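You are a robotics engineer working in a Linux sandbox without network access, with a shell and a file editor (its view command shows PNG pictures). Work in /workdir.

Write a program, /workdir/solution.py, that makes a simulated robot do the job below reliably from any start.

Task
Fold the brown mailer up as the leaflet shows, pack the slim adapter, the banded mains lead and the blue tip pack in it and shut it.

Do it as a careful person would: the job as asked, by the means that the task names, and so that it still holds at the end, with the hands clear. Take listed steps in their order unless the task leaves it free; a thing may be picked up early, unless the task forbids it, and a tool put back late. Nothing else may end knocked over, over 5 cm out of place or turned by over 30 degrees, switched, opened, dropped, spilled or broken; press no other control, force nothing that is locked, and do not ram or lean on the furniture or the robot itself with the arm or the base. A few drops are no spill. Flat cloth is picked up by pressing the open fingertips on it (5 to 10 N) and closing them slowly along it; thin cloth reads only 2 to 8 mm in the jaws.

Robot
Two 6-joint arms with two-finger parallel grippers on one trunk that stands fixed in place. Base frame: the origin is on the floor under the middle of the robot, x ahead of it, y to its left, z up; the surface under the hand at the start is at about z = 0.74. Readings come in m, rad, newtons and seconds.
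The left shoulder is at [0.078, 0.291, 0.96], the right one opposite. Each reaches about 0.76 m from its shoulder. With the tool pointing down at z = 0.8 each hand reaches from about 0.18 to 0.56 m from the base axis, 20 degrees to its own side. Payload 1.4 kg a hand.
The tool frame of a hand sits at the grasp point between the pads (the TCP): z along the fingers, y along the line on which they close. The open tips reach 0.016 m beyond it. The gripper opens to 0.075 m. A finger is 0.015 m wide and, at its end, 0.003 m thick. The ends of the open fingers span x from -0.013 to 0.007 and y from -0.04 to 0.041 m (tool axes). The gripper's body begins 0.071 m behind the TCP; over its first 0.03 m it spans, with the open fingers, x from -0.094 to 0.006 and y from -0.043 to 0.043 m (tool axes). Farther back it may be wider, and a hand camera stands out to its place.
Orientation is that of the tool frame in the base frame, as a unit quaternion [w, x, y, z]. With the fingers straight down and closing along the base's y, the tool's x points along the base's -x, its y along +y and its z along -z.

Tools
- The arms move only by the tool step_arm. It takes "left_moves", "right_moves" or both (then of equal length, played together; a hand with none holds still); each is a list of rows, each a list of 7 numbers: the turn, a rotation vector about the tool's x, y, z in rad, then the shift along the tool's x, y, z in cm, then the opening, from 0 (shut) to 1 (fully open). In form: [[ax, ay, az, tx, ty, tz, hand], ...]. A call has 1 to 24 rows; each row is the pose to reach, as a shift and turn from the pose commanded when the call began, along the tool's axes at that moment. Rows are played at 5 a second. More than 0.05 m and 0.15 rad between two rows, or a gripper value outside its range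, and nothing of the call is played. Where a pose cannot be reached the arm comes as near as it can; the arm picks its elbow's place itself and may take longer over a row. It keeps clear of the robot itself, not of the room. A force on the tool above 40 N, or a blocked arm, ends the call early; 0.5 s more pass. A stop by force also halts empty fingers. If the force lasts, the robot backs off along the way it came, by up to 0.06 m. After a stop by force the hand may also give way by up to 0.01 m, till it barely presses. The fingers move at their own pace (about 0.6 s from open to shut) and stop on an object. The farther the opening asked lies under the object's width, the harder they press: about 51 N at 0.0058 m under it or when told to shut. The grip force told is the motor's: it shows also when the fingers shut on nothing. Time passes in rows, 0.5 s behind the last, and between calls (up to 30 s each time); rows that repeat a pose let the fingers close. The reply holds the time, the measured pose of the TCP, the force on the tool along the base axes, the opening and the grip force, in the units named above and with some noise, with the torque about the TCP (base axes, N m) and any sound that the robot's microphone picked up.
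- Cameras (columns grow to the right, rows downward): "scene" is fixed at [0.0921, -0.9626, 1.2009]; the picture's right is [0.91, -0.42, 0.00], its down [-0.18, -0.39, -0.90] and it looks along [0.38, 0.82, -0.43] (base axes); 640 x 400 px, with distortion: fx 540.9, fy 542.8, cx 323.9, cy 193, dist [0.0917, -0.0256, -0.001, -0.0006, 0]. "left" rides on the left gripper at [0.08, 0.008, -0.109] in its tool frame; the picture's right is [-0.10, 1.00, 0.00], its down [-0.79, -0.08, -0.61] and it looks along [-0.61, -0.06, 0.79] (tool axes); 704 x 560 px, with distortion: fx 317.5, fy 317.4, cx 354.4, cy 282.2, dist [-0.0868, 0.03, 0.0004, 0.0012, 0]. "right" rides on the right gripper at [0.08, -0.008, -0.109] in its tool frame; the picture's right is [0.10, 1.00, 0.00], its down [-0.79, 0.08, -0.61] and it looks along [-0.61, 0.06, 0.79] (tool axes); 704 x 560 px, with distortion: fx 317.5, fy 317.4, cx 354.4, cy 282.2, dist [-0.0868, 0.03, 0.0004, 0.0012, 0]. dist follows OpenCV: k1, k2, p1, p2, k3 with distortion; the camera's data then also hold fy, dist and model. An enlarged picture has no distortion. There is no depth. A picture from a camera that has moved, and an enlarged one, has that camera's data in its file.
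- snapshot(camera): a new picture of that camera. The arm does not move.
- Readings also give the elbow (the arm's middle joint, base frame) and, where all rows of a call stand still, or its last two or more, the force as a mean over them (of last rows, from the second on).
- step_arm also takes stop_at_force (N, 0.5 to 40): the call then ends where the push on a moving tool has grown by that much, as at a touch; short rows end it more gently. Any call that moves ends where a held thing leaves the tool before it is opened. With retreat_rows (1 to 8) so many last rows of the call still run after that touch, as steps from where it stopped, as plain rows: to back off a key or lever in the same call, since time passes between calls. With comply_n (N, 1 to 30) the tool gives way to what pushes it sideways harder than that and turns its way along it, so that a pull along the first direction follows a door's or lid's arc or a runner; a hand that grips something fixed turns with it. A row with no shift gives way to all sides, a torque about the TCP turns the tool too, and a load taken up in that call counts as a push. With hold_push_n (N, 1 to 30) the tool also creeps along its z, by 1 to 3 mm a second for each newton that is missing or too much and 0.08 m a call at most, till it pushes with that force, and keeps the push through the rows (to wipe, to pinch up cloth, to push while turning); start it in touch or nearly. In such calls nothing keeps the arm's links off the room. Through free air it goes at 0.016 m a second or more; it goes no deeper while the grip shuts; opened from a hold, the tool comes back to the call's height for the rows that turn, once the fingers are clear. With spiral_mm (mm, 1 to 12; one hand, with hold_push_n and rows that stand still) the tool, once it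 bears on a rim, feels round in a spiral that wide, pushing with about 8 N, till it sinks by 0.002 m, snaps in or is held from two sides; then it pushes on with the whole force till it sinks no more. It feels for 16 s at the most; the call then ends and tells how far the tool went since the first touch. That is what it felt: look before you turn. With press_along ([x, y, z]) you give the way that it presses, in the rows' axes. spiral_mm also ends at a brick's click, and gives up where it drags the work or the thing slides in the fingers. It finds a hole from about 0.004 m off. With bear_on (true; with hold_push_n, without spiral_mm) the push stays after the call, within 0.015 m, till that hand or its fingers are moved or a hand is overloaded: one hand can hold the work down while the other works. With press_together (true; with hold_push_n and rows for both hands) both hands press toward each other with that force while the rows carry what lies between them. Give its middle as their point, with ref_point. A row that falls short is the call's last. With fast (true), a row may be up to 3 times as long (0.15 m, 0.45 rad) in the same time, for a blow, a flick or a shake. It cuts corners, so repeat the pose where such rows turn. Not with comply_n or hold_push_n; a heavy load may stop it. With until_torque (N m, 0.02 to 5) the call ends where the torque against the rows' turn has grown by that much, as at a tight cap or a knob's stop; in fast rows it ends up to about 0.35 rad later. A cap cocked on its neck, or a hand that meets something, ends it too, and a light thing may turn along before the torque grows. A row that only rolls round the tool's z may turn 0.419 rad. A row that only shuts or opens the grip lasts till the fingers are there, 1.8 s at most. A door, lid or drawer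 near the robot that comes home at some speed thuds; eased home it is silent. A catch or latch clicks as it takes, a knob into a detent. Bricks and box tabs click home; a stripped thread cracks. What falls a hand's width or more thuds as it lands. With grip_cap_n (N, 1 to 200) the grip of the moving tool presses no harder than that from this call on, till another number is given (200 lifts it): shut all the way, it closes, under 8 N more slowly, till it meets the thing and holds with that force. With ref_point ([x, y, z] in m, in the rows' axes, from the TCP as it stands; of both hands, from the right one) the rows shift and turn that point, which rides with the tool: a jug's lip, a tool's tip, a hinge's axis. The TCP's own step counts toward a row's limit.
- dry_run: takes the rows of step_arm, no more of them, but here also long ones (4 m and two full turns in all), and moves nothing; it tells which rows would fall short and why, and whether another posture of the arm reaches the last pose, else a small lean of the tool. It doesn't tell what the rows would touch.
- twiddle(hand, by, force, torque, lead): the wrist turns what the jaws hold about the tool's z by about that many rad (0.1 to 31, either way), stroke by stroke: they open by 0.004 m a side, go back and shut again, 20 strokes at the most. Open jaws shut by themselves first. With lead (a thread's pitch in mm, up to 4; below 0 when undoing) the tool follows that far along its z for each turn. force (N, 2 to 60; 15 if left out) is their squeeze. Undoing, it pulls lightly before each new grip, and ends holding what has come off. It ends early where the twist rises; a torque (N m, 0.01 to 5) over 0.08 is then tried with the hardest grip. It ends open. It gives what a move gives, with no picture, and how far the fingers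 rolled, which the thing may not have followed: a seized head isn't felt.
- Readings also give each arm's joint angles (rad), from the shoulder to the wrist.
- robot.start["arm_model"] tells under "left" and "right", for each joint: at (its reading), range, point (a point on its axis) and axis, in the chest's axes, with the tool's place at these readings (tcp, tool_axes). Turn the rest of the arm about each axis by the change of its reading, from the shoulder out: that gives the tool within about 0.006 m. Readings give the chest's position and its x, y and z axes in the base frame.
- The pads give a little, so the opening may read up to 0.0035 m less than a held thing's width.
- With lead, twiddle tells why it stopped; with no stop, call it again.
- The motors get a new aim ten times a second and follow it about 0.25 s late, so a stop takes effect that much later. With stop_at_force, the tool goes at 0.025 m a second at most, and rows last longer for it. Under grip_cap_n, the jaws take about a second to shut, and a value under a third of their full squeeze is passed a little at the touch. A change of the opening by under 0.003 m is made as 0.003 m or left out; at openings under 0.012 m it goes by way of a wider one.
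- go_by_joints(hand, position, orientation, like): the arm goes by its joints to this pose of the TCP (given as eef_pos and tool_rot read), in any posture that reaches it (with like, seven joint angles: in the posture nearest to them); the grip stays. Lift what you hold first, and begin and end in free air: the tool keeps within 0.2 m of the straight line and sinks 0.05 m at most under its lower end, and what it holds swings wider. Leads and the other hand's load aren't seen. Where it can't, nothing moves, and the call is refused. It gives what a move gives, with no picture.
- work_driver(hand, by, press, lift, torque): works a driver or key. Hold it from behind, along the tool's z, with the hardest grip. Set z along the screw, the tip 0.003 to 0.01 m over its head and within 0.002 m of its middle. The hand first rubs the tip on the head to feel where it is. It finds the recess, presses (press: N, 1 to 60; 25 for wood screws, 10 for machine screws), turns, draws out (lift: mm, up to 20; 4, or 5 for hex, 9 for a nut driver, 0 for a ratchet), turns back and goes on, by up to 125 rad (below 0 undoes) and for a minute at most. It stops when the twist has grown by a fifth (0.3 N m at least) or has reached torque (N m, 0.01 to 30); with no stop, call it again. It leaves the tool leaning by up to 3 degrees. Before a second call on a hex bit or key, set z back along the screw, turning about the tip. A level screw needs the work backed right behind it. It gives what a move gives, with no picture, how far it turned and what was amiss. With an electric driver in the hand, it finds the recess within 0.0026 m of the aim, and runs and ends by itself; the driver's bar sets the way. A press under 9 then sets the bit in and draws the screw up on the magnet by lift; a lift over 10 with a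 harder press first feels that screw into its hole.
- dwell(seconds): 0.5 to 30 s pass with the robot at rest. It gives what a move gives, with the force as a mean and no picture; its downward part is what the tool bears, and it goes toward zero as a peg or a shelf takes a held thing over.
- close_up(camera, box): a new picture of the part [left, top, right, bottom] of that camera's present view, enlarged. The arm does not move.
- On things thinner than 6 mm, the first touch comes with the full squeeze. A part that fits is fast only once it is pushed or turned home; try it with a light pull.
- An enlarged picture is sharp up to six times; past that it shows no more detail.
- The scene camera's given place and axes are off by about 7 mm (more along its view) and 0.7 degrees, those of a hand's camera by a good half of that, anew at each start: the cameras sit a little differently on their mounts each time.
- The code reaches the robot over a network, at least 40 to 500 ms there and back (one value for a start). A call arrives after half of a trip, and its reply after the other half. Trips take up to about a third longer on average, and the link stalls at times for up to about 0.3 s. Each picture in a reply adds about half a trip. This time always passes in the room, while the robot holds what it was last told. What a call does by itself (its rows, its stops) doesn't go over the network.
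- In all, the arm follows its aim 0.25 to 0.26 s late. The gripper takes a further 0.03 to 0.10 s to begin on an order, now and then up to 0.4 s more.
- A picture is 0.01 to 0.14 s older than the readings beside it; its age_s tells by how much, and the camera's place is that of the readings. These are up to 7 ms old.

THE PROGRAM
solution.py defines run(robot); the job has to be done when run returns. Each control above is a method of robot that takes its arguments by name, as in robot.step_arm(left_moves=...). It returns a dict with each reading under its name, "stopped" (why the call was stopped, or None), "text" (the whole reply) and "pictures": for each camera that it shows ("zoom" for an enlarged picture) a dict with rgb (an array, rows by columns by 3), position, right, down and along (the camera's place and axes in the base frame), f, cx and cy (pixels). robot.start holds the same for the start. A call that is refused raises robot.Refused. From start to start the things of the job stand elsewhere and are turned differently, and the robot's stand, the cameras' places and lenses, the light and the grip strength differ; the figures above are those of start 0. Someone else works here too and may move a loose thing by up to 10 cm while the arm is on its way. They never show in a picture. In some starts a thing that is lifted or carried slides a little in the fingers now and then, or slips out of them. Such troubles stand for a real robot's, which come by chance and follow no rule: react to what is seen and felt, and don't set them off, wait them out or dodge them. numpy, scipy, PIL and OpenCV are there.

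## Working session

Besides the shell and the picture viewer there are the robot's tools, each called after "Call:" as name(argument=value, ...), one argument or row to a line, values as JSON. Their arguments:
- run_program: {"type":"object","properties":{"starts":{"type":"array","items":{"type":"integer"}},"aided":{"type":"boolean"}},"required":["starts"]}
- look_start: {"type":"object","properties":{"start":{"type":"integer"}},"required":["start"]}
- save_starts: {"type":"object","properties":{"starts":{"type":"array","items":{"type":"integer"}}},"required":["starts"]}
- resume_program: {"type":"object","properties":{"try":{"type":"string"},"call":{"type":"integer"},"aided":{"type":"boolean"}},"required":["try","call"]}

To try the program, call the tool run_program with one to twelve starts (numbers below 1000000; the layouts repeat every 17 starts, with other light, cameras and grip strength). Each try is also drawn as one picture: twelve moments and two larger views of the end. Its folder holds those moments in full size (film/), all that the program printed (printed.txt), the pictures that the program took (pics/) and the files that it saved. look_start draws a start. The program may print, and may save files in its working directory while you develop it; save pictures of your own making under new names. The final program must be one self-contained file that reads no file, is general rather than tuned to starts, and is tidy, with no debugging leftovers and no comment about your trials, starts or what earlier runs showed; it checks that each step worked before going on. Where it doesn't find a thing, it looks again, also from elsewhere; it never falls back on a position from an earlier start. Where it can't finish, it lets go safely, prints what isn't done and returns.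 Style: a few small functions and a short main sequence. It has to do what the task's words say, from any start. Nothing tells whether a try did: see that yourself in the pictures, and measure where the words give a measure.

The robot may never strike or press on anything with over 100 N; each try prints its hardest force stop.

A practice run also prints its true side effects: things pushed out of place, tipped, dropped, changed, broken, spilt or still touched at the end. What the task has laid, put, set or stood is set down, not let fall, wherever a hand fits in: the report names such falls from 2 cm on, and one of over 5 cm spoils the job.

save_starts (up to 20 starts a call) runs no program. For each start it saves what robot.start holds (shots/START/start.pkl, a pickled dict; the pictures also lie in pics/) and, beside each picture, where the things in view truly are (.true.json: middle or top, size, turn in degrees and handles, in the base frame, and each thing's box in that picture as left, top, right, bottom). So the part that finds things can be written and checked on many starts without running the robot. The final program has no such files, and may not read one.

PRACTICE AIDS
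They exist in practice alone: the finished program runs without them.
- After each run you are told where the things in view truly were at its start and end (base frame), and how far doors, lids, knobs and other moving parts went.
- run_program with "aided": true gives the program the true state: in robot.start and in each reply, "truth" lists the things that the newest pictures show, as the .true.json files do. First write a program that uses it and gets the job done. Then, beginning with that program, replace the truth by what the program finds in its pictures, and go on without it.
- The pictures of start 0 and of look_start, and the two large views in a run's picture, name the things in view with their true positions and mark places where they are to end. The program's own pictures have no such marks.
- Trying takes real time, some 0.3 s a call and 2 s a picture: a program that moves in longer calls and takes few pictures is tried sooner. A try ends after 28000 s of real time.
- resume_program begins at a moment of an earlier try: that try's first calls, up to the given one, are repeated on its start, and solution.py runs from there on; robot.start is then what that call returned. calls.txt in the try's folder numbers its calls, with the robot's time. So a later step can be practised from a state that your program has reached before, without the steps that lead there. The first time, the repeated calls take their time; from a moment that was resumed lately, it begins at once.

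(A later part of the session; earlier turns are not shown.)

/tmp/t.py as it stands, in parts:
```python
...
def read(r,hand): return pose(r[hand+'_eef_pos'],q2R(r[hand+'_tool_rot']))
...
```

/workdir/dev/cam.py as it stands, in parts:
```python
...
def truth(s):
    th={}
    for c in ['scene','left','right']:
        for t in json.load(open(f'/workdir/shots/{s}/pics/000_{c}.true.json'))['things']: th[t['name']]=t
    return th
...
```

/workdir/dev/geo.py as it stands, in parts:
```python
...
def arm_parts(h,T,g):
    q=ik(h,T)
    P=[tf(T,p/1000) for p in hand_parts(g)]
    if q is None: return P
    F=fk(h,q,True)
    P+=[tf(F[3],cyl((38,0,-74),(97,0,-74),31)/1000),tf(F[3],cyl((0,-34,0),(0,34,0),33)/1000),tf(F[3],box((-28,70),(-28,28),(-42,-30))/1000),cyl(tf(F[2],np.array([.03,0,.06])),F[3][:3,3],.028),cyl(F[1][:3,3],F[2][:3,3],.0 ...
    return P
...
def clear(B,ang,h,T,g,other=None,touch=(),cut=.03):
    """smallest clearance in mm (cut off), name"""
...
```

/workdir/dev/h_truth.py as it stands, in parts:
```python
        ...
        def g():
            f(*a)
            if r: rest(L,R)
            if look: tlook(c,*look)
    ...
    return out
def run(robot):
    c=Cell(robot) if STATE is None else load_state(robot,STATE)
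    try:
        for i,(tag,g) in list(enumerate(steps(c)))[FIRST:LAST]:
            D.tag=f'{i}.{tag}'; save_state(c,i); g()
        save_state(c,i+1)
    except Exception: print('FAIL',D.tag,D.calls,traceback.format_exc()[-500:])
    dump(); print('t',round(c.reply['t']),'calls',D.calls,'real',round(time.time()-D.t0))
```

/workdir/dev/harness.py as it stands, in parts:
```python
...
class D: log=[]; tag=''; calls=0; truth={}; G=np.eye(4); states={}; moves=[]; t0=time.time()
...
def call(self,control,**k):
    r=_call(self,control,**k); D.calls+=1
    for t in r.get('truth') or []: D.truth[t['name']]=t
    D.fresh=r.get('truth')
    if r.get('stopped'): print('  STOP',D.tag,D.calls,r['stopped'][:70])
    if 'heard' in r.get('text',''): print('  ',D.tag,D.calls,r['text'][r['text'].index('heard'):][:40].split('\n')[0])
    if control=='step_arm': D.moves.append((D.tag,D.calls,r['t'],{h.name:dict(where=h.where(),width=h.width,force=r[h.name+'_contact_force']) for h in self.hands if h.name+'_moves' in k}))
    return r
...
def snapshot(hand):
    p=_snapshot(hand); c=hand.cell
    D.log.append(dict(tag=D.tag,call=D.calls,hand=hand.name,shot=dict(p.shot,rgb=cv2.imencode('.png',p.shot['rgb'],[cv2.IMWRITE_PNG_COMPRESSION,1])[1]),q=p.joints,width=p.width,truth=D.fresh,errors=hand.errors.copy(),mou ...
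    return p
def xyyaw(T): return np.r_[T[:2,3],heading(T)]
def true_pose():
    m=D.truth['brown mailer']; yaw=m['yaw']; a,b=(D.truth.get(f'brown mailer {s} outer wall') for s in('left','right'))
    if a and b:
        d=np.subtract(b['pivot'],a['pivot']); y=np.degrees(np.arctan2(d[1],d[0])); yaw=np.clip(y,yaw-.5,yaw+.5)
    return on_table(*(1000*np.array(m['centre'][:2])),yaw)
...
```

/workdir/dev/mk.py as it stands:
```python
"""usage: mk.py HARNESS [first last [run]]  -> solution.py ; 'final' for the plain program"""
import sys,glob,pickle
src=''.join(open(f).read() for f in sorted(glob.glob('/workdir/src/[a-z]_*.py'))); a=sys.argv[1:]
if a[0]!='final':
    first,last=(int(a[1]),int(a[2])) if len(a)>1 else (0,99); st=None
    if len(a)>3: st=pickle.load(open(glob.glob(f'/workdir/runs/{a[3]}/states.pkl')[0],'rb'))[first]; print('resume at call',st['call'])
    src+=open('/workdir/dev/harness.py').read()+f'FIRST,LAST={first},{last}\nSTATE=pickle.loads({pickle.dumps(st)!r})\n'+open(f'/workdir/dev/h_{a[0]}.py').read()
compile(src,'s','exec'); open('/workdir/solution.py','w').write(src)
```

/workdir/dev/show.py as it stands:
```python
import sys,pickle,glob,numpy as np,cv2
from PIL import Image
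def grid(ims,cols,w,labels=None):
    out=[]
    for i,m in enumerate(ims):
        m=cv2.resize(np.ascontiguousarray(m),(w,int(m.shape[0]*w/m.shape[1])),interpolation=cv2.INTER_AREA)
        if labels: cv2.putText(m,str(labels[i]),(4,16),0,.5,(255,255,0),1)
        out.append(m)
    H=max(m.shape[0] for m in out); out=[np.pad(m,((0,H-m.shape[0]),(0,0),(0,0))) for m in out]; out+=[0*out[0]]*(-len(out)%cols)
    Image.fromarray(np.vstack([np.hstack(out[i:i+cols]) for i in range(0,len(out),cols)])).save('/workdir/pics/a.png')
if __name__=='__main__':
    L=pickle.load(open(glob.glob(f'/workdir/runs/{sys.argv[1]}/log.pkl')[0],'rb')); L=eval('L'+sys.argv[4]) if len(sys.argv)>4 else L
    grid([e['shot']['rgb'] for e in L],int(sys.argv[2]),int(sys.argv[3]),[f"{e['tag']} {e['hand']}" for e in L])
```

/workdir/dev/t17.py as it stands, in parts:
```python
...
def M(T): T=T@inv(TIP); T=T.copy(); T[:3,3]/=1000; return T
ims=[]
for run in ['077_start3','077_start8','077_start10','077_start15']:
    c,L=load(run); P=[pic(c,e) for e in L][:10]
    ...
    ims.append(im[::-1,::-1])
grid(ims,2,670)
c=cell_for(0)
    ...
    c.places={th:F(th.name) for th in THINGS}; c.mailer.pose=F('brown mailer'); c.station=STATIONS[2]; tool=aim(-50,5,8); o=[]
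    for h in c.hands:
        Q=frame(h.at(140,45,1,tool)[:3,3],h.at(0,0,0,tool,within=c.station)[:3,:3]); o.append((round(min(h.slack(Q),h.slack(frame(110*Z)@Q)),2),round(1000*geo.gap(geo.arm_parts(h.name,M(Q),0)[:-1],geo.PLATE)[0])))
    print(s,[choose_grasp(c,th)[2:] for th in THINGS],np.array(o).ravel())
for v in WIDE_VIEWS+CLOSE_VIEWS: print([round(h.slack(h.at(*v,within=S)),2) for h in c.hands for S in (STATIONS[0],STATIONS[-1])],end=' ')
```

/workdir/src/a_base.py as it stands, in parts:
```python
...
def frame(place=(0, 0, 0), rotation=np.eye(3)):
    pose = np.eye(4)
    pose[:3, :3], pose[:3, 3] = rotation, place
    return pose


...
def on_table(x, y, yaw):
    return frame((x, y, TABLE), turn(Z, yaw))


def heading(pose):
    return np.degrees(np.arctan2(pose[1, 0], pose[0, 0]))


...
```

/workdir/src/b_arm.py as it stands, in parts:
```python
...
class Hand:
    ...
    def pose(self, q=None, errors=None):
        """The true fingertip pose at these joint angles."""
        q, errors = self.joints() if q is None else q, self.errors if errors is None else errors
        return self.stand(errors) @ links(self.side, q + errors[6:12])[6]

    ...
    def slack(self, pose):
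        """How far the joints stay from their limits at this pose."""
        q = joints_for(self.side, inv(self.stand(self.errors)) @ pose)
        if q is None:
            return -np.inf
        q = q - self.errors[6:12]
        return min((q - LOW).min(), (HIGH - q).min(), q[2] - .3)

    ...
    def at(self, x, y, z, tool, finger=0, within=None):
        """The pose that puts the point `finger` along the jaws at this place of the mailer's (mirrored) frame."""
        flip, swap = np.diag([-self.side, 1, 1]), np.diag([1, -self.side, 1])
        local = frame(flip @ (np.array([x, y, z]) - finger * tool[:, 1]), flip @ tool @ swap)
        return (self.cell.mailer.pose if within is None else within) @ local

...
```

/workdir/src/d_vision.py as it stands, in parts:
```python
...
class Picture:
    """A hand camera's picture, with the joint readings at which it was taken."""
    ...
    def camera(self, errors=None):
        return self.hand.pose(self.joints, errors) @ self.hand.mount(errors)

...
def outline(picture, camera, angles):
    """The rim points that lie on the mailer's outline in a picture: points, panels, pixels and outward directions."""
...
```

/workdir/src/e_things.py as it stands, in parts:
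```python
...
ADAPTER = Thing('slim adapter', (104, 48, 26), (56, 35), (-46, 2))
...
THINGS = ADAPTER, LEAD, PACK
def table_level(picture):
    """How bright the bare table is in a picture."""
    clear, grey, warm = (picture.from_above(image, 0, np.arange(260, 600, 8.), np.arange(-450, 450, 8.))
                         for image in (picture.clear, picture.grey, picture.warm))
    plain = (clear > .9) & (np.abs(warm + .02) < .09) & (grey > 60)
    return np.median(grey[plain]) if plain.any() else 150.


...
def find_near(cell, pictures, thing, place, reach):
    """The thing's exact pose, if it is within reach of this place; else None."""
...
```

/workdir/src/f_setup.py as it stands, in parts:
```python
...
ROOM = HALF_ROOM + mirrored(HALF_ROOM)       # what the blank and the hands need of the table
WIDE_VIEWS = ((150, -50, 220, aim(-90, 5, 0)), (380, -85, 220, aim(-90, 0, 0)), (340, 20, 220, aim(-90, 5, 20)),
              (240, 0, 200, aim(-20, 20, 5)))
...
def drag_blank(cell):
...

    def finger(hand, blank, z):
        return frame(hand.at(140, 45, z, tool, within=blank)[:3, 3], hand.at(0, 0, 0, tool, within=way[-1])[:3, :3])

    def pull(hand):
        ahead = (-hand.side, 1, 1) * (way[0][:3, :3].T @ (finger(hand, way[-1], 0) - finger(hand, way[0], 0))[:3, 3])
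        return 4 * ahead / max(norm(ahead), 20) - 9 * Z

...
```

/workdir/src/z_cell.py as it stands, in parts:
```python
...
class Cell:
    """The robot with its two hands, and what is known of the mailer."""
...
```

```bash
cd /workdir; python3 - <<'E'
s=open('src/f_setup.py').read()
old=s[s.index("    def finger(hand, blank, z):"):s.index("    def pull(hand):")]
new='''    def finger_at(hand, spot, blank, z):
        return frame(hand.at(*spot, z, tool, within=blank)[:3, 3], hand.at(0, 0, 0, tool, within=way[-1])[:3, :3])

    def comfort(hand, spot):
        poses = [finger_at(hand, spot, blank, 0) for blank in (way[0], way[-1])]
        return min(min(hand.slack(pose), (pose[0, 3] - 240) / 200) for pose in poses)

    spots = {hand: max(DRAG_SPOTS, key=lambda spot: comfort(hand, spot)) for hand in cell.hands}

    def finger(hand, blank, z):
        return finger_at(hand, spots[hand], blank, z)

'''
s=s.replace(old,new).replace("WIDE_VIEWS = (","DRAG_SPOTS = (195, -35), (195, 35), (140, -40), (140, 40), (130, -95), (130, 95)\nWIDE_VIEWS = (",1)
open('src/f_setup.py','w').write(s)
s=open('dev/harness.py').read()
s=s.replace("D.truth[t['name']]=t","D.truth['brown mailer tuck flap' if 'tuck' in t['name'] else t['name']]=t")
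open('dev/harness.py','w').write(s)
s=open('dev/h_truth.py').read()
s=s.replace("def run(robot):",'''_set_down=set_down
def set_down(g,place,*way):
    ok=_set_down(g,place,*way); t=D.truth.get(g.thing.name); c=g.hand.cell
    G=c.mailer.pose@inv(true_pose()); T=G@on_table(*(1000*np.array(t['centre'][:2])),t['yaw'])
    print(' ',g.thing.name[:6],g[2:],ok,'aim',xyyaw(place),'true off',xyyaw(inv(place)@T),'seen off',xyyaw(inv(place)@c.places[g.thing]) if g.thing in c.places else None); return ok
_close_in=close_in
def close_in(g):
    ok=_close_in(g)
    if not ok: print('  close_in failed',g.thing.name,D.calls,round(g.hand.width))
    return ok
_drag=drag_blank
def drag_blank(c):
    a=true_pose(); d=xyyaw(inv(c.mailer.pose)@c.station); _drag(c); snapshot(c.left); print('  drag',d,'went',xyyaw(inv(a)@true_pose()))
_cal=calibrate
def calibrate(c,r):
    m=_cal(c,r); print('  cal',round(m,2),[len(a) for a in r]); return m
def run(robot):''')
open('dev/h_truth.py','w').write(s)
s=open('dev/t17.py').read()
i=s.index("    for h in c.hands:\n        Q="); j=s.index("    print(s,[choose")
s=s[:i]+'''    rec=[]; move=lambda *legs,**k:rec.append(legs); drag_blank(c)
    o=[(round(min(l.hand.slack(Q) for legs in rec[:2]+rec[4:5]+rec[6:] for l in legs if l.hand is h for Q in l.poses),2),round(1000*min(geo.gap(geo.arm_parts(h.name,M(l.poses[0]),0)[:-1],geo.PLATE)[0] for l in rec[1] if l.hand is h))) for h in c.hands]
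    o.append((0,round(1000*geo.gap(*[geo.arm_parts(l.hand.name,M(l.poses[0]),0) for l in rec[1]])[0])))
'''+s[j:]
s=s.replace("['077_start3','077_start8','077_start10','077_start15']","[]").replace("grid(ims,2,670)","")
open('dev/t17.py','w').write(s)
E
cd dev; python3 t17.py 2>&1 | sed 's/np.float64//g' | head -17; cd ..; python3 dev/mk.py truth 0 3
```

```text
0 [(15, 0), (15, 0), (15, 0)] [  0.57 143.     0.63 144.     0.   105.  ]
1 [(15, 0), (15, 0), (15, 0)] [  0.57  24.     0.48 147.     0.   106.  ]
2 [(15, 0), (15, 0), (15, 0)] [  0.57 153.     0.48 130.     0.    91.  ]
3 [(15, 0), (15, 0), (15, 0)] [  0.57  75.     0.49 160.     0.   188.  ]
4 [(15, 0), (15, 0), (15, 0)] [  0.57 154.     0.47 208.     0.   113.  ]
5 [(15, 0), (15, 0), (15, 0)] [  0.57 113.     0.34 247.     0.   189.  ]
6 [(15, 0), (15, 0), (15, 0)] [  0.57 117.     0.48  84.     0.    94.  ]
7 [(15, 0), (15, 0), (15, 0)] [  0.53 151.     0.48 156.     0.    90.  ]
8 [(15, 0), (15, -8), (15, 0)] [  0.57 201.     0.51 147.     0.   181.  ]
9 [(15, 0), (35, 0), (15, 0)] [  0.56 138.     0.48 121.     0.   105.  ]
10 [(15, 0), (15, 0), (15, 0)] [  0.57 103.     0.48  52.     0.    97.  ]
11 [(15, 0), (15, 8), (15, 0)] [  0.57 150.     0.45 233.     0.   188.  ]
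12 [(15, 0), (15, 0), (15, 0)] [  0.6  163.     0.63 157.     0.   109.  ]
13 [(15, 0), (15, 0), (15, 0)] [  0.57 108.     0.48 102.     0.    89.  ]
14 [(15, 0), (15, 0), (15, 0)] [  0.56 181.     0.63 143.     0.   113.  ]
15 [(15, 0), (15, 0), (15, 0)] [  0.64 174.     0.48 100.     0.   109.  ]
16 [(15, 0), (15, 0), (15, 0)] [ 0.57 49.    0.48 55.    0.   80.  ]
```

Call:
run_program(
  starts=[10,8,9,5],
  aided=true,
)

```text
start 10: the program ran to its end; ended at 111 s after 73 calls; force stops 0; side effects: none; picture: runs/078_start10/film.png
truly, at the start (base frame, m): brown mailer middle [0.269, 0.052, 0.741], turned -103.0 degrees; slim adapter middle [0.318, 0.469, 0.753], turned 101.0 degrees; brown mailer inside top [0.273, 0.051, 0.743], turned -103.0 degrees; banded mains lead middle [0.508, 0.243, 0.749], turned 123.0 degrees; blue tip pack middle [0.32, -0.291, 0.749], turned 89.0 degrees; brown mailer left inner wall middle [0.317, 0.258, 0.741], turned to 0.0 degrees (shut 90.0, open 0.0); brown mailer right outer wall middle [0.238, -0.082, 0.741], turned to 0.0 degrees (shut 90.0, open 0.0); brown mailer left wall top middle [0.309, 0.222, 0.741], turned to 0.0 degrees (shut 90.0, open 0.0); brown mailer right back ear middle [0.334, -0.095, 0.741], turned to 0.0 degrees (shut 90.0, open 0.0); brown mailer right wall top middle [0.23, -0.119, 0.741], turned to 0.0 degrees (shut 90.0, open 0.0); brown mailer left outer wall middle [0.3, 0.186, 0.741], turned to 0.0 degrees (shut 90.0, open 0.0); brown mailer back wall middle [0.365, 0.03, 0.741], turned to -0.0 degrees (shut 90.0, open 0.0); brown mailer right inner wall middle [0.221, -0.154, 0.741], turned to 0.0 degrees (shut 90.0, open 0.0); brown mailer right front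 ear middle [0.146, -0.052, 0.741], turned to -0.0 degrees (shut 90.0, open 0.0); brown mailer left front ear middle [0.204, 0.199, 0.741], turned to -0.0 degrees (shut 90.0, open 0.0); brown mailer front wall middle [0.174, 0.074, 0.741], turned to 0.0 degrees (shut 90.0, open 0.0)
truly, at the end (base frame, m): brown mailer middle [0.269, 0.052, 0.741], turned -103.0 degrees; slim adapter middle [0.318, 0.469, 0.753], turned 101.0 degrees; brown mailer inside top [0.273, 0.051, 0.743], turned -103.0 degrees; banded mains lead middle [0.508, 0.243, 0.749], turned 123.0 degrees; blue tip pack middle [0.32, -0.291, 0.749], turned 89.0 degrees; tape measure middle [0.395, 0.575, 0.773], turned -20.0 degrees; brown mailer right wall top middle [0.23, -0.119, 0.741], turned to 0.0 degrees (shut 90.0, open 0.0); brown mailer right inner wall middle [0.221, -0.154, 0.741], turned to 0.0 degrees (shut 90.0, open 0.0); brown mailer right outer wall middle [0.238, -0.082, 0.741], turned to 0.0 degrees (shut 90.0, open 0.0); brown mailer left inner wall middle [0.317, 0.258, 0.741], turned to 0.0 degrees (shut 90.0, open 0.0); brown mailer right back ear middle [0.334, -0.095, 0.741], turned to 0.0 degrees (shut 90.0, open 0.0); brown mailer front wall middle [0.174, 0.074, 0.741], turned to 0.0 degrees (shut 90.0, open 0.0); brown mailer left wall top middle [0.309, 0.222, 0.741], turned to 0.0 degrees (shut 90.0, open 0.0); calculator middle [0.53, 0.565, 0.75], turned -84.0 degrees; sticky notes middle [0.59, 0.44, 0.765], turned -104.0 degrees; brown mailer back wall middle [0.365, 0.03, 0.741], turned to -0.0 degrees (shut 90.0, open 0.0)
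truly, parts that move: brown mailer left inner wall turns from 90 (shut) to 0 (open) degrees: 0 at the start, 0 to 0 on the way, 0 at the end; brown mailer right outer wall turns from 90 (shut) to 0 (open) degrees: 0 at the start, 0 to 0 on the way, 0 at the end; brown mailer left wall top turns from 90 (shut) to 0 (open) degrees: 0 at the start, 0 to 0 on the way, 0 at the end; brown mailer right back ear turns from 90 (shut) to 0 (open) degrees: 0 at the start, 0 to 0 on the way, 0 at the end; brown mailer right wall top turns from 90 (shut) to 0 (open) degrees: 0 at the start, 0 to 0 on the way, 0 at the end; brown mailer left outer wall turns from 90 (shut) to 0 (open) degrees: 0 at the start, 0 to 0 on the way, 0 at the end; brown mailer back wall turns from 90 (shut) to 0 (open) degrees: -0 at the start, -0 to -0 on the way, -0 at the end; brown mailer right inner wall turns from 90 (shut) to 0 (open) degrees: 0 at the start, 0 to 0 on the way, 0 at the end
  cal 0.43 [8]
  close_in failed slim adapter 18 75
  close_in failed slim adapter 29 75
  close_in failed slim adapter 40 75
  close_in failed slim adapter 51 75
  close_in failed slim adapter 62 75
  close_in failed slim adapter 73 75
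FAIL 1.square_blank: 73 n run
    D.tag=f'{i}.{tag}'; save_state(c,i); g()
                                         ~^^
  File "solution.py", line 1361, in g
    f(*a)
    ~^^^^
  File "solution.py", line 796, in square_blank
    clear_room(cell)
    ~~~~~~~~~~^^^^^^
  File "solution.py", line 926, in clear_room
    park(cell, thing)
    ~~~~^^^^^^^^^^^^^
  File "solution.py", line 918, in park
    raise Trouble(f'the {thing.name} could not be moved aside')
<run_path>.Trouble: the slim adapter could not be moved aside

t 111 calls 73 real 103

start 8: the program ran to its end; ended at 123 s after 96 calls; force stops 0; side effects: none; picture: runs/078_start8/film.png
truly, at the start (base frame, m): brown mailer middle [0.428, 0.16, 0.741], turned -78.0 degrees; slim adapter middle [0.454, 0.442, 0.753], turned -30.0 degrees; brown mailer inside top [0.432, 0.161, 0.743], turned -78.0 degrees; banded mains lead middle [0.571, 0.463, 0.749], turned 120.0 degrees; blue tip pack middle [0.37, -0.227, 0.749], turned 23.0 degrees; brown mailer left inner wall middle [0.382, 0.367, 0.741], turned to 0.0 degrees (shut 90.0, open 0.0); brown mailer left wall top middle [0.39, 0.331, 0.741], turned to 0.0 degrees (shut 90.0, open 0.0); brown mailer left outer wall middle [0.398, 0.294, 0.741], turned to 0.0 degrees (shut 90.0, open 0.0); brown mailer left front ear middle [0.306, 0.265, 0.741], turned to -0.0 degrees (shut 90.0, open 0.0); brown mailer right front ear middle [0.361, 0.014, 0.741], turned to -0.0 degrees (shut 90.0, open 0.0); brown mailer left back ear middle [0.495, 0.307, 0.741], turned to 0.0 degrees (shut 90.0, open 0.0); brown mailer front wall middle [0.332, 0.139, 0.741], turned to 0.0 degrees (shut 90.0, open 0.0); brown mailer right outer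 wall middle [0.457, 0.026, 0.741], turned to 0.0 degrees (shut 90.0, open 0.0); brown mailer right wall top middle [0.465, -0.011, 0.741], turned to 0.0 degrees (shut 90.0, open 0.0); brown mailer right inner wall middle [0.473, -0.047, 0.741], turned to 0.0 degrees (shut 90.0, open 0.0); brown mailer left lid wing middle [0.593, 0.317, 0.741], turned to 0.0 degrees (shut 90.0, open 0.0)
truly, at the end (base frame, m): brown mailer middle [0.428, 0.16, 0.741], turned -78.0 degrees; slim adapter middle [0.454, 0.442, 0.753], turned -30.0 degrees; brown mailer inside top [0.432, 0.161, 0.743], turned -78.0 degrees; banded mains lead middle [0.571, 0.463, 0.749], turned 120.0 degrees; blue tip pack middle [0.37, -0.227, 0.749], turned 23.0 degrees; brown mailer left inner wall middle [0.382, 0.367, 0.741], turned to 0.0 degrees (shut 90.0, open 0.0); brown mailer right wall top middle [0.465, -0.011, 0.741], turned to 0.0 degrees (shut 90.0, open 0.0); brown mailer right outer wall middle [0.457, 0.026, 0.741], turned to 0.0 degrees (shut 90.0, open 0.0); brown mailer right inner wall middle [0.473, -0.047, 0.741], turned to 0.0 degrees (shut 90.0, open 0.0); brown mailer left wall top middle [0.39, 0.331, 0.741], turned to 0.0 degrees (shut 90.0, open 0.0); brown mailer right front ear middle [0.361, 0.014, 0.741], turned to -0.0 degrees (shut 90.0, open 0.0); tape measure middle [0.495, 0.625, 0.773], turned -20.0 degrees; brown mailer left back ear middle [0.495, 0.307, 0.741], turned to 0.0 degrees (shut 90.0, open 0.0); brown mailer left outer wall middle [0.398, 0.294, 0.741], turned to 0.0 degrees (shut 90.0, open 0.0); brown mailer right back ear middle [0.55, 0.055, 0.741], turned to 0.0 degrees (shut 90.0, open 0.0); brown mailer left lid wing middle [0.593, 0.317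, 0.741], turned to 0.0 degrees (shut 90.0, open 0.0)
truly, parts that move: brown mailer left inner wall turns from 90 (shut) to 0 (open) degrees: 0 at the start, 0 to 0 on the way, 0 at the end; brown mailer left wall top turns from 90 (shut) to 0 (open) degrees: 0 at the start, 0 to 0 on the way, 0 at the end; brown mailer left outer wall turns from 90 (shut) to 0 (open) degrees: 0 at the start, 0 to 0 on the way, 0 at the end; brown mailer left front ear turns from 90 (shut) to 0 (open) degrees: -0 at the start, -0 to -0 on the way, -0 at the end; brown mailer right front ear turns from 90 (shut) to 0 (open) degrees: -0 at the start, -0 to -0 on the way, -0 at the end; brown mailer left back ear turns from 90 (shut) to 0 (open) degrees: 0 at the start, 0 to 0 on the way, 0 at the end; brown mailer front wall turns from 90 (shut) to 0 (open) degrees: 0 at the start, 0 to 0 on the way, 0 at the end; brown mailer right outer wall turns from 90 (shut) to 0 (open) degrees: 0 at the start, 0 to 0 on the way, 0 at the end
  cal 0.53 [8]
  close_in failed slim adapter 21 75
  close_in failed slim adapter 36 75
  close_in failed slim adapter 51 75
  close_in failed slim adapter 66 75
  close_in failed slim adapter 81 75
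  close_in failed slim adapter 96 75
FAIL 1.square_blank: 96 n run
    D.tag=f'{i}.{tag}'; save_state(c,i); g()
                                         ~^^
  File "solution.py", line 1361, in g
    f(*a)
    ~^^^^
  File "solution.py", line 796, in square_blank
    clear_room(cell)
    ~~~~~~~~~~^^^^^^
  File "solution.py", line 926, in clear_room
    park(cell, thing)
    ~~~~^^^^^^^^^^^^^
  File "solution.py", line 918, in park
    raise Trouble(f'the {thing.name} could not be moved aside')
<run_path>.Trouble: the slim adapter could not be moved aside

t 123 calls 96 real 125

start 9: the program ran to its end; ended at 138 s after 96 calls; force stops 0; side effects: none; picture: runs/078_start9/film.png
truly, at the start (base frame, m): brown mailer middle [0.352, -0.076, 0.741], turned -104.0 degrees; slim adapter middle [0.37, 0.348, 0.753], turned -65.0 degrees; brown mailer inside top [0.356, -0.077, 0.743], turned -104.0 degrees; banded mains lead middle [0.645, 0.092, 0.749], turned 14.0 degrees; blue tip pack middle [0.432, -0.449, 0.749], turned -12.0 degrees; brown mailer right outer wall middle [0.319, -0.21, 0.741], turned to 0.0 degrees (shut 90.0, open 0.0); brown mailer right back ear middle [0.415, -0.225, 0.741], turned to 0.0 degrees (shut 90.0, open 0.0); brown mailer right wall top middle [0.31, -0.246, 0.741], turned to 0.0 degrees (shut 90.0, open 0.0); brown mailer back wall middle [0.447, -0.1, 0.741], turned to -0.0 degrees (shut 90.0, open 0.0); brown mailer right inner wall middle [0.301, -0.282, 0.741], turned to 0.0 degrees (shut 90.0, open 0.0); brown mailer right front ear middle [0.227, -0.178, 0.741], turned to -0.0 degrees (shut 90.0, open 0.0); brown mailer front wall middle [0.257, -0.053, 0.741], turned to 0.0 degrees (shut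 90.0, open 0.0); brown mailer right lid wing middle [0.514, -0.237, 0.741], turned to 0.0 degrees (shut 90.0, open 0.0); brown mailer left front ear middle [0.289, 0.072, 0.741], turned to -0.0 degrees (shut 90.0, open 0.0); brown mailer lid middle [0.541, -0.123, 0.741], turned to -0.0 degrees (shut 90.0, open 0.0); brown mailer left outer wall middle [0.385, 0.057, 0.741], turned to 0.0 degrees (shut 90.0, open 0.0)
truly, at the end (base frame, m): brown mailer middle [0.352, -0.076, 0.741], turned -104.0 degrees; slim adapter middle [0.37, 0.348, 0.753], turned -65.0 degrees; brown mailer inside top [0.356, -0.077, 0.743], turned -104.0 degrees; banded mains lead middle [0.645, 0.092, 0.749], turned 14.0 degrees; blue tip pack middle [0.432, -0.449, 0.749], turned -12.0 degrees; brown mailer right wall top middle [0.31, -0.246, 0.741], turned to 0.0 degrees (shut 90.0, open 0.0); brown mailer right outer wall middle [0.319, -0.21, 0.741], turned to 0.0 degrees (shut 90.0, open 0.0); brown mailer right inner wall middle [0.301, -0.282, 0.741], turned to 0.0 degrees (shut 90.0, open 0.0); brown mailer right front ear middle [0.227, -0.178, 0.741], turned to -0.0 degrees (shut 90.0, open 0.0); tape measure middle [0.495, 0.475, 0.773], turned -20.0 degrees; brown mailer right back ear middle [0.415, -0.225, 0.741], turned to 0.0 degrees (shut 90.0, open 0.0); brown mailer front wall middle [0.257, -0.053, 0.741], turned to 0.0 degrees (shut 90.0, open 0.0); brown mailer left inner wall middle [0.403, 0.129, 0.741], turned to 0.0 degrees (shut 90.0, open 0.0); brown mailer back wall middle [0.447, -0.1, 0.741], turned to -0.0 degrees (shut 90.0, open 0.0); brown mailer right lid wing middle [0.514, -0.237, 0.741], turned to 0.0 degrees (shut 90.0, open 0.0); brown mailer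 left wall top middle [0.394, 0.093, 0.741], turned to 0.0 degrees (shut 90.0, open 0.0)
truly, parts that move: brown mailer right outer wall turns from 90 (shut) to 0 (open) degrees: 0 at the start, 0 to 0 on the way, 0 at the end; brown mailer right back ear turns from 90 (shut) to 0 (open) degrees: 0 at the start, 0 to 0 on the way, 0 at the end; brown mailer right wall top turns from 90 (shut) to 0 (open) degrees: 0 at the start, 0 to 0 on the way, 0 at the end; brown mailer back wall turns from 90 (shut) to 0 (open) degrees: -0 at the start, -0 to -0 on the way, -0 at the end; brown mailer right inner wall turns from 90 (shut) to 0 (open) degrees: 0 at the start, 0 to 0 on the way, 0 at the end; brown mailer right front ear turns from 90 (shut) to 0 (open) degrees: -0 at the start, -0 to -0 on the way, -0 at the end; brown mailer front wall turns from 90 (shut) to 0 (open) degrees: 0 at the start, 0 to 0 on the way, 0 at the end; brown mailer right lid wing turns from 90 (shut) to 0 (open) degrees: 0 at the start, 0 to 0 on the way, 0 at the end
  cal 0.51 [8]
  close_in failed slim adapter 21 75
  close_in failed slim adapter 36 75
  close_in failed slim adapter 51 75
  close_in failed slim adapter 66 75
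  close_in failed slim adapter 81 75
  close_in failed slim adapter 96 75
FAIL 1.square_blank: 96 n run
    D.tag=f'{i}.{tag}'; save_state(c,i); g()
                                         ~^^
  File "solution.py", line 1361, in g
    f(*a)
    ~^^^^
  File "solution.py", line 796, in square_blank
    clear_room(cell)
    ~~~~~~~~~~^^^^^^
  File "solution.py", line 926, in clear_room
    park(cell, thing)
    ~~~~^^^^^^^^^^^^^
  File "solution.py", line 918, in park
    raise Trouble(f'the {thing.name} could not be moved aside')
<run_path>.Trouble: the slim adapter could not be moved aside

t 138 calls 96 real 133

start 5: the program ran to its end; ended at 29 s after 21 calls; force stops 0; side effects: none; picture: runs/078_start5/film.png
truly, at the start (base frame, m): brown mailer middle [0.426, -0.01, 0.741], turned -45.0 degrees; slim adapter middle [0.343, 0.263, 0.753], turned -17.0 degrees; brown mailer inside top [0.429, -0.007, 0.743], turned -45.0 degrees; banded mains lead middle [0.522, 0.371, 0.749], turned 173.0 degrees; blue tip pack middle [0.39, -0.286, 0.749], turned 1.0 degrees; brown mailer left back ear middle [0.404, 0.15, 0.741], turned to 0.0 degrees (shut 90.0, open 0.0); brown mailer left inner wall middle [0.277, 0.141, 0.741], turned to 0.0 degrees (shut 90.0, open 0.0); brown mailer left wall top middle [0.303, 0.115, 0.741], turned to 0.0 degrees (shut 90.0, open 0.0); brown mailer left outer wall middle [0.329, 0.088, 0.741], turned to 0.0 degrees (shut 90.0, open 0.0); brown mailer left lid wing middle [0.482, 0.211, 0.741], turned to 0.0 degrees (shut 90.0, open 0.0); brown mailer left front ear middle [0.266, 0.014, 0.741], turned to -0.0 degrees (shut 90.0, open 0.0); brown mailer front wall middle [0.356, -0.079, 0.741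], turned to 0.0 degrees (shut 90.0, open 0.0); brown mailer back wall middle [0.496, 0.059, 0.741], turned to -0.0 degrees (shut 90.0, open 0.0); brown mailer lid middle [0.564, 0.127, 0.741], turned to -0.0 degrees (shut 90.0, open 0.0); brown mailer right front ear middle [0.447, -0.17, 0.741], turned to -0.0 degrees (shut 90.0, open 0.0); brown mailer right outer wall middle [0.522, -0.108, 0.741], turned to 0.0 degrees (shut 90.0, open 0.0)
truly, at the end (base frame, m): brown mailer middle [0.426, -0.01, 0.741], turned -45.0 degrees; slim adapter middle [0.343, 0.263, 0.753], turned -17.0 degrees; brown mailer inside top [0.429, -0.007, 0.743], turned -45.0 degrees; banded mains lead middle [0.522, 0.371, 0.749], turned 173.0 degrees; blue tip pack middle [0.39, -0.286, 0.749], turned 1.0 degrees; brown mailer left inner wall middle [0.277, 0.141, 0.741], turned to 0.0 degrees (shut 90.0, open 0.0); brown mailer left back ear middle [0.404, 0.15, 0.741], turned to 0.0 degrees (shut 90.0, open 0.0); brown mailer left wall top middle [0.303, 0.115, 0.741], turned to 0.0 degrees (shut 90.0, open 0.0); brown mailer left lid wing middle [0.482, 0.211, 0.741], turned to 0.0 degrees (shut 90.0, open 0.0); brown mailer right front ear middle [0.447, -0.17, 0.741], turned to -0.0 degrees (shut 90.0, open 0.0); brown mailer left outer wall middle [0.329, 0.088, 0.741], turned to 0.0 degrees (shut 90.0, open 0.0); brown mailer front wall middle [0.356, -0.079, 0.741], turned to 0.0 degrees (shut 90.0, open 0.0); brown mailer right outer wall middle [0.522, -0.108, 0.741], turned to 0.0 degrees (shut 90.0, open 0.0); brown mailer right wall top middle [0.549, -0.134, 0.741], turned to 0.0 degrees (shut 90.0, open 0.0); brown mailer right inner wall middle [0.574, -0.161, 0.741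], turned to 0.0 degrees (shut 90.0, open 0.0); brown mailer left front ear middle [0.266, 0.014, 0.741], turned to -0.0 degrees (shut 90.0, open 0.0)
truly, parts that move: brown mailer left back ear turns from 90 (shut) to 0 (open) degrees: 0 at the start, 0 to 0 on the way, 0 at the end; brown mailer left inner wall turns from 90 (shut) to 0 (open) degrees: 0 at the start, 0 to 0 on the way, 0 at the end; brown mailer left wall top turns from 90 (shut) to 0 (open) degrees: 0 at the start, 0 to 0 on the way, 0 at the end; brown mailer left outer wall turns from 90 (shut) to 0 (open) degrees: 0 at the start, 0 to 0 on the way, 0 at the end; brown mailer left lid wing turns from 90 (shut) to 0 (open) degrees: 0 at the start, 0 to 0 on the way, 0 at the end; brown mailer left front ear turns from 90 (shut) to 0 (open) degrees: -0 at the start, -0 to -0 on the way, -0 at the end; brown mailer front wall turns from 90 (shut) to 0 (open) degrees: 0 at the start, 0 to 0 on the way, 0 at the end; brown mailer back wall turns from 90 (shut) to 0 (open) degrees: -0 at the start, -0 to -0 on the way, -0 at the end
  cal 0.64 [8]
  close_in failed slim adapter 21 75
FAIL 1.square_blank: 21 s), pace=BRISK)
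    ~~~~^^^^^^^^^^^^^^^^^^^^^^^^^^^^^^^^^^^^^^^^^^^^^^^^^^^^^^^^^^^^^^^^^^^^^^^^^^^^^^
  File "solution.py", line 300, in move
    told = orders(legs, stations(legs, pace, least))
  File "solution.py", line 280, in orders
    hand, q = leg.hand, leg.hand.solve(pose)
                        ~~~~~~~~~~~~~~^^^^^^
  File "solution.py", line 226, in solve
    raise Trouble(f'a place is out of the {self.name} hand\'s reach')
<run_path>.Trouble: a place is out of the right hand's reach

t 29 calls 21 real 35
```

```bash
cd /workdir/dev; cat > off.py <<'E'
"""offline helpers: exec this file to load the program's parts and logged pictures"""
import sys,glob,pickle,time,numpy as np
from show import grid
np.set_printoptions(precision=2,suppress=True,linewidth=200,legacy='1.25')
exec(''.join(open(f).read() for f in sorted(glob.glob('/workdir/src/[a-z]_*.py'))))
class FakeRobot:
    Refused=RuntimeError
    def __init__(s,start): s.start=start
def cell_for(start=0): return Cell(FakeRobot(pickle.load(open('/workdir/shots/0/start.pkl','rb'))))
def rgb_of(e): return e['shot']['rgb'] if e['shot']['rgb'].ndim==3 else cv2.imdecode(e['shot']['rgb'],1)
def pic(c,e):
    h=getattr(c,e['hand']); h.errors,h.given_mount=e['errors'].copy(),e['mount']; c.reply=dict(c.reply,**{h.name+'_gripper_width':e['width']/1000})
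    p=Picture(h,dict(e['shot'],rgb=rgb_of(e))); p.joints=e['q']; p.tag=e['tag']; p.truth=e.get('truth')
    c.mailer.pose,c.mailer.angles=e['pose'].copy(),dict(e['angles']); c.places={t:e['places'][t.name] for t in THINGS if t.name in e['places']}; return p
def load(run): return cell_for(),pickle.load(open(glob.glob(f'/workdir/runs/{run}')[0]+'/log.pkl','rb'))
def xyyaw(T): return np.r_[T[:2,3],heading(T)]
def truth_of(e,name):
    t={t['name']:t for t in e['truth']}.get(name); return None if t is None else on_table(*(1000*np.array(t['centre'][:2])),t['yaw'])
def draw(p,camera,angles,k=2):
    im=cv2.resize(p.shot['rgb'],None,fx=k,fy=k,interpolation=cv2.INTER_CUBIC)
    for u,v in outline(p,camera,angles)[2]: cv2.circle(im,(int(k*u+k/2),int(k*v+k/2)),k,(0,255,0),-1)
    cs,_=cv2.findContours(p.clear.astype(np.uint8),cv2.RETR_LIST,cv2.CHAIN_APPROX_SIMPLE); cv2.drawContours(im,[k*c for c in cs],-1,(255,0,0),1)
    return im[:410*k]
E
sed -i "s/grid(\[e\['shot'\]\['rgb'\] for e in L\]/grid([cv2.imdecode(e['shot']['rgb'],1)[:430] for e in L]/" show.py
cat > t18.py <<'E'
exec(open('off.py').read())
_bm=best_match
def best_match(*a): r=_bm(*a); print('    score',round(float(r[0]),2),xyyaw(r[1])); return r
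ims=[]
for run,idx in (('078_start10',[8]),('078_start8',[8,9,10]),('078_start5',[8,9,10])):
    c,L=load(run)
    for i in idx:
        p=pic(c,L[i]); print(run,i,xyyaw(c.places[ADAPTER]),xyyaw(truth_of(L[i],ADAPTER.name)),table_level(p)); find_near(c,[p],ADAPTER,c.places[ADAPTER],120); ims.append(draw(p,inv(c.mailer.pose)@p.camera(),{},1))
grid(ims,4,400)
E
python3 t18.py
```

```text
078_start10 8 [336. 468. 102.] [318. 469. 101.] 155.9398
    score 0.4 [336. 464. 102.]
078_start8 8 [444. 456. 156.] [454. 442. -30.] 171.92302
    score 0.56 [448. 456. 150.]
    score 0.55 [449.  455.  151.5]
078_start8 9 [449.  455.  151.5] [454. 442. -30.] 160.54312
    score 0.43 [457. 451. 150.]
    score 0.44 [456.  450.  151.5]
078_start8 10 [456.  450.  151.5] [454. 442. -30.] 171.73776
    score 0.29 [468. 494.   6.]
078_start5 8 [332. 272. 162.] [343. 263. -17.] 137.09116
    score 0.55 [336. 268. 162.]
    score 0.55 [334.  268.  163.5]
078_start5 9 [334.  268.  163.5] [343. 263. -17.] 135.2412
    score 0.42 [334. 268. 162.]
    score 0.42 [338.  266.  163.5]
078_start5 10 [338.  266.  163.5] [343. 263. -17.] 134.97214
    score 0.31 [318. 294.  30.]
```

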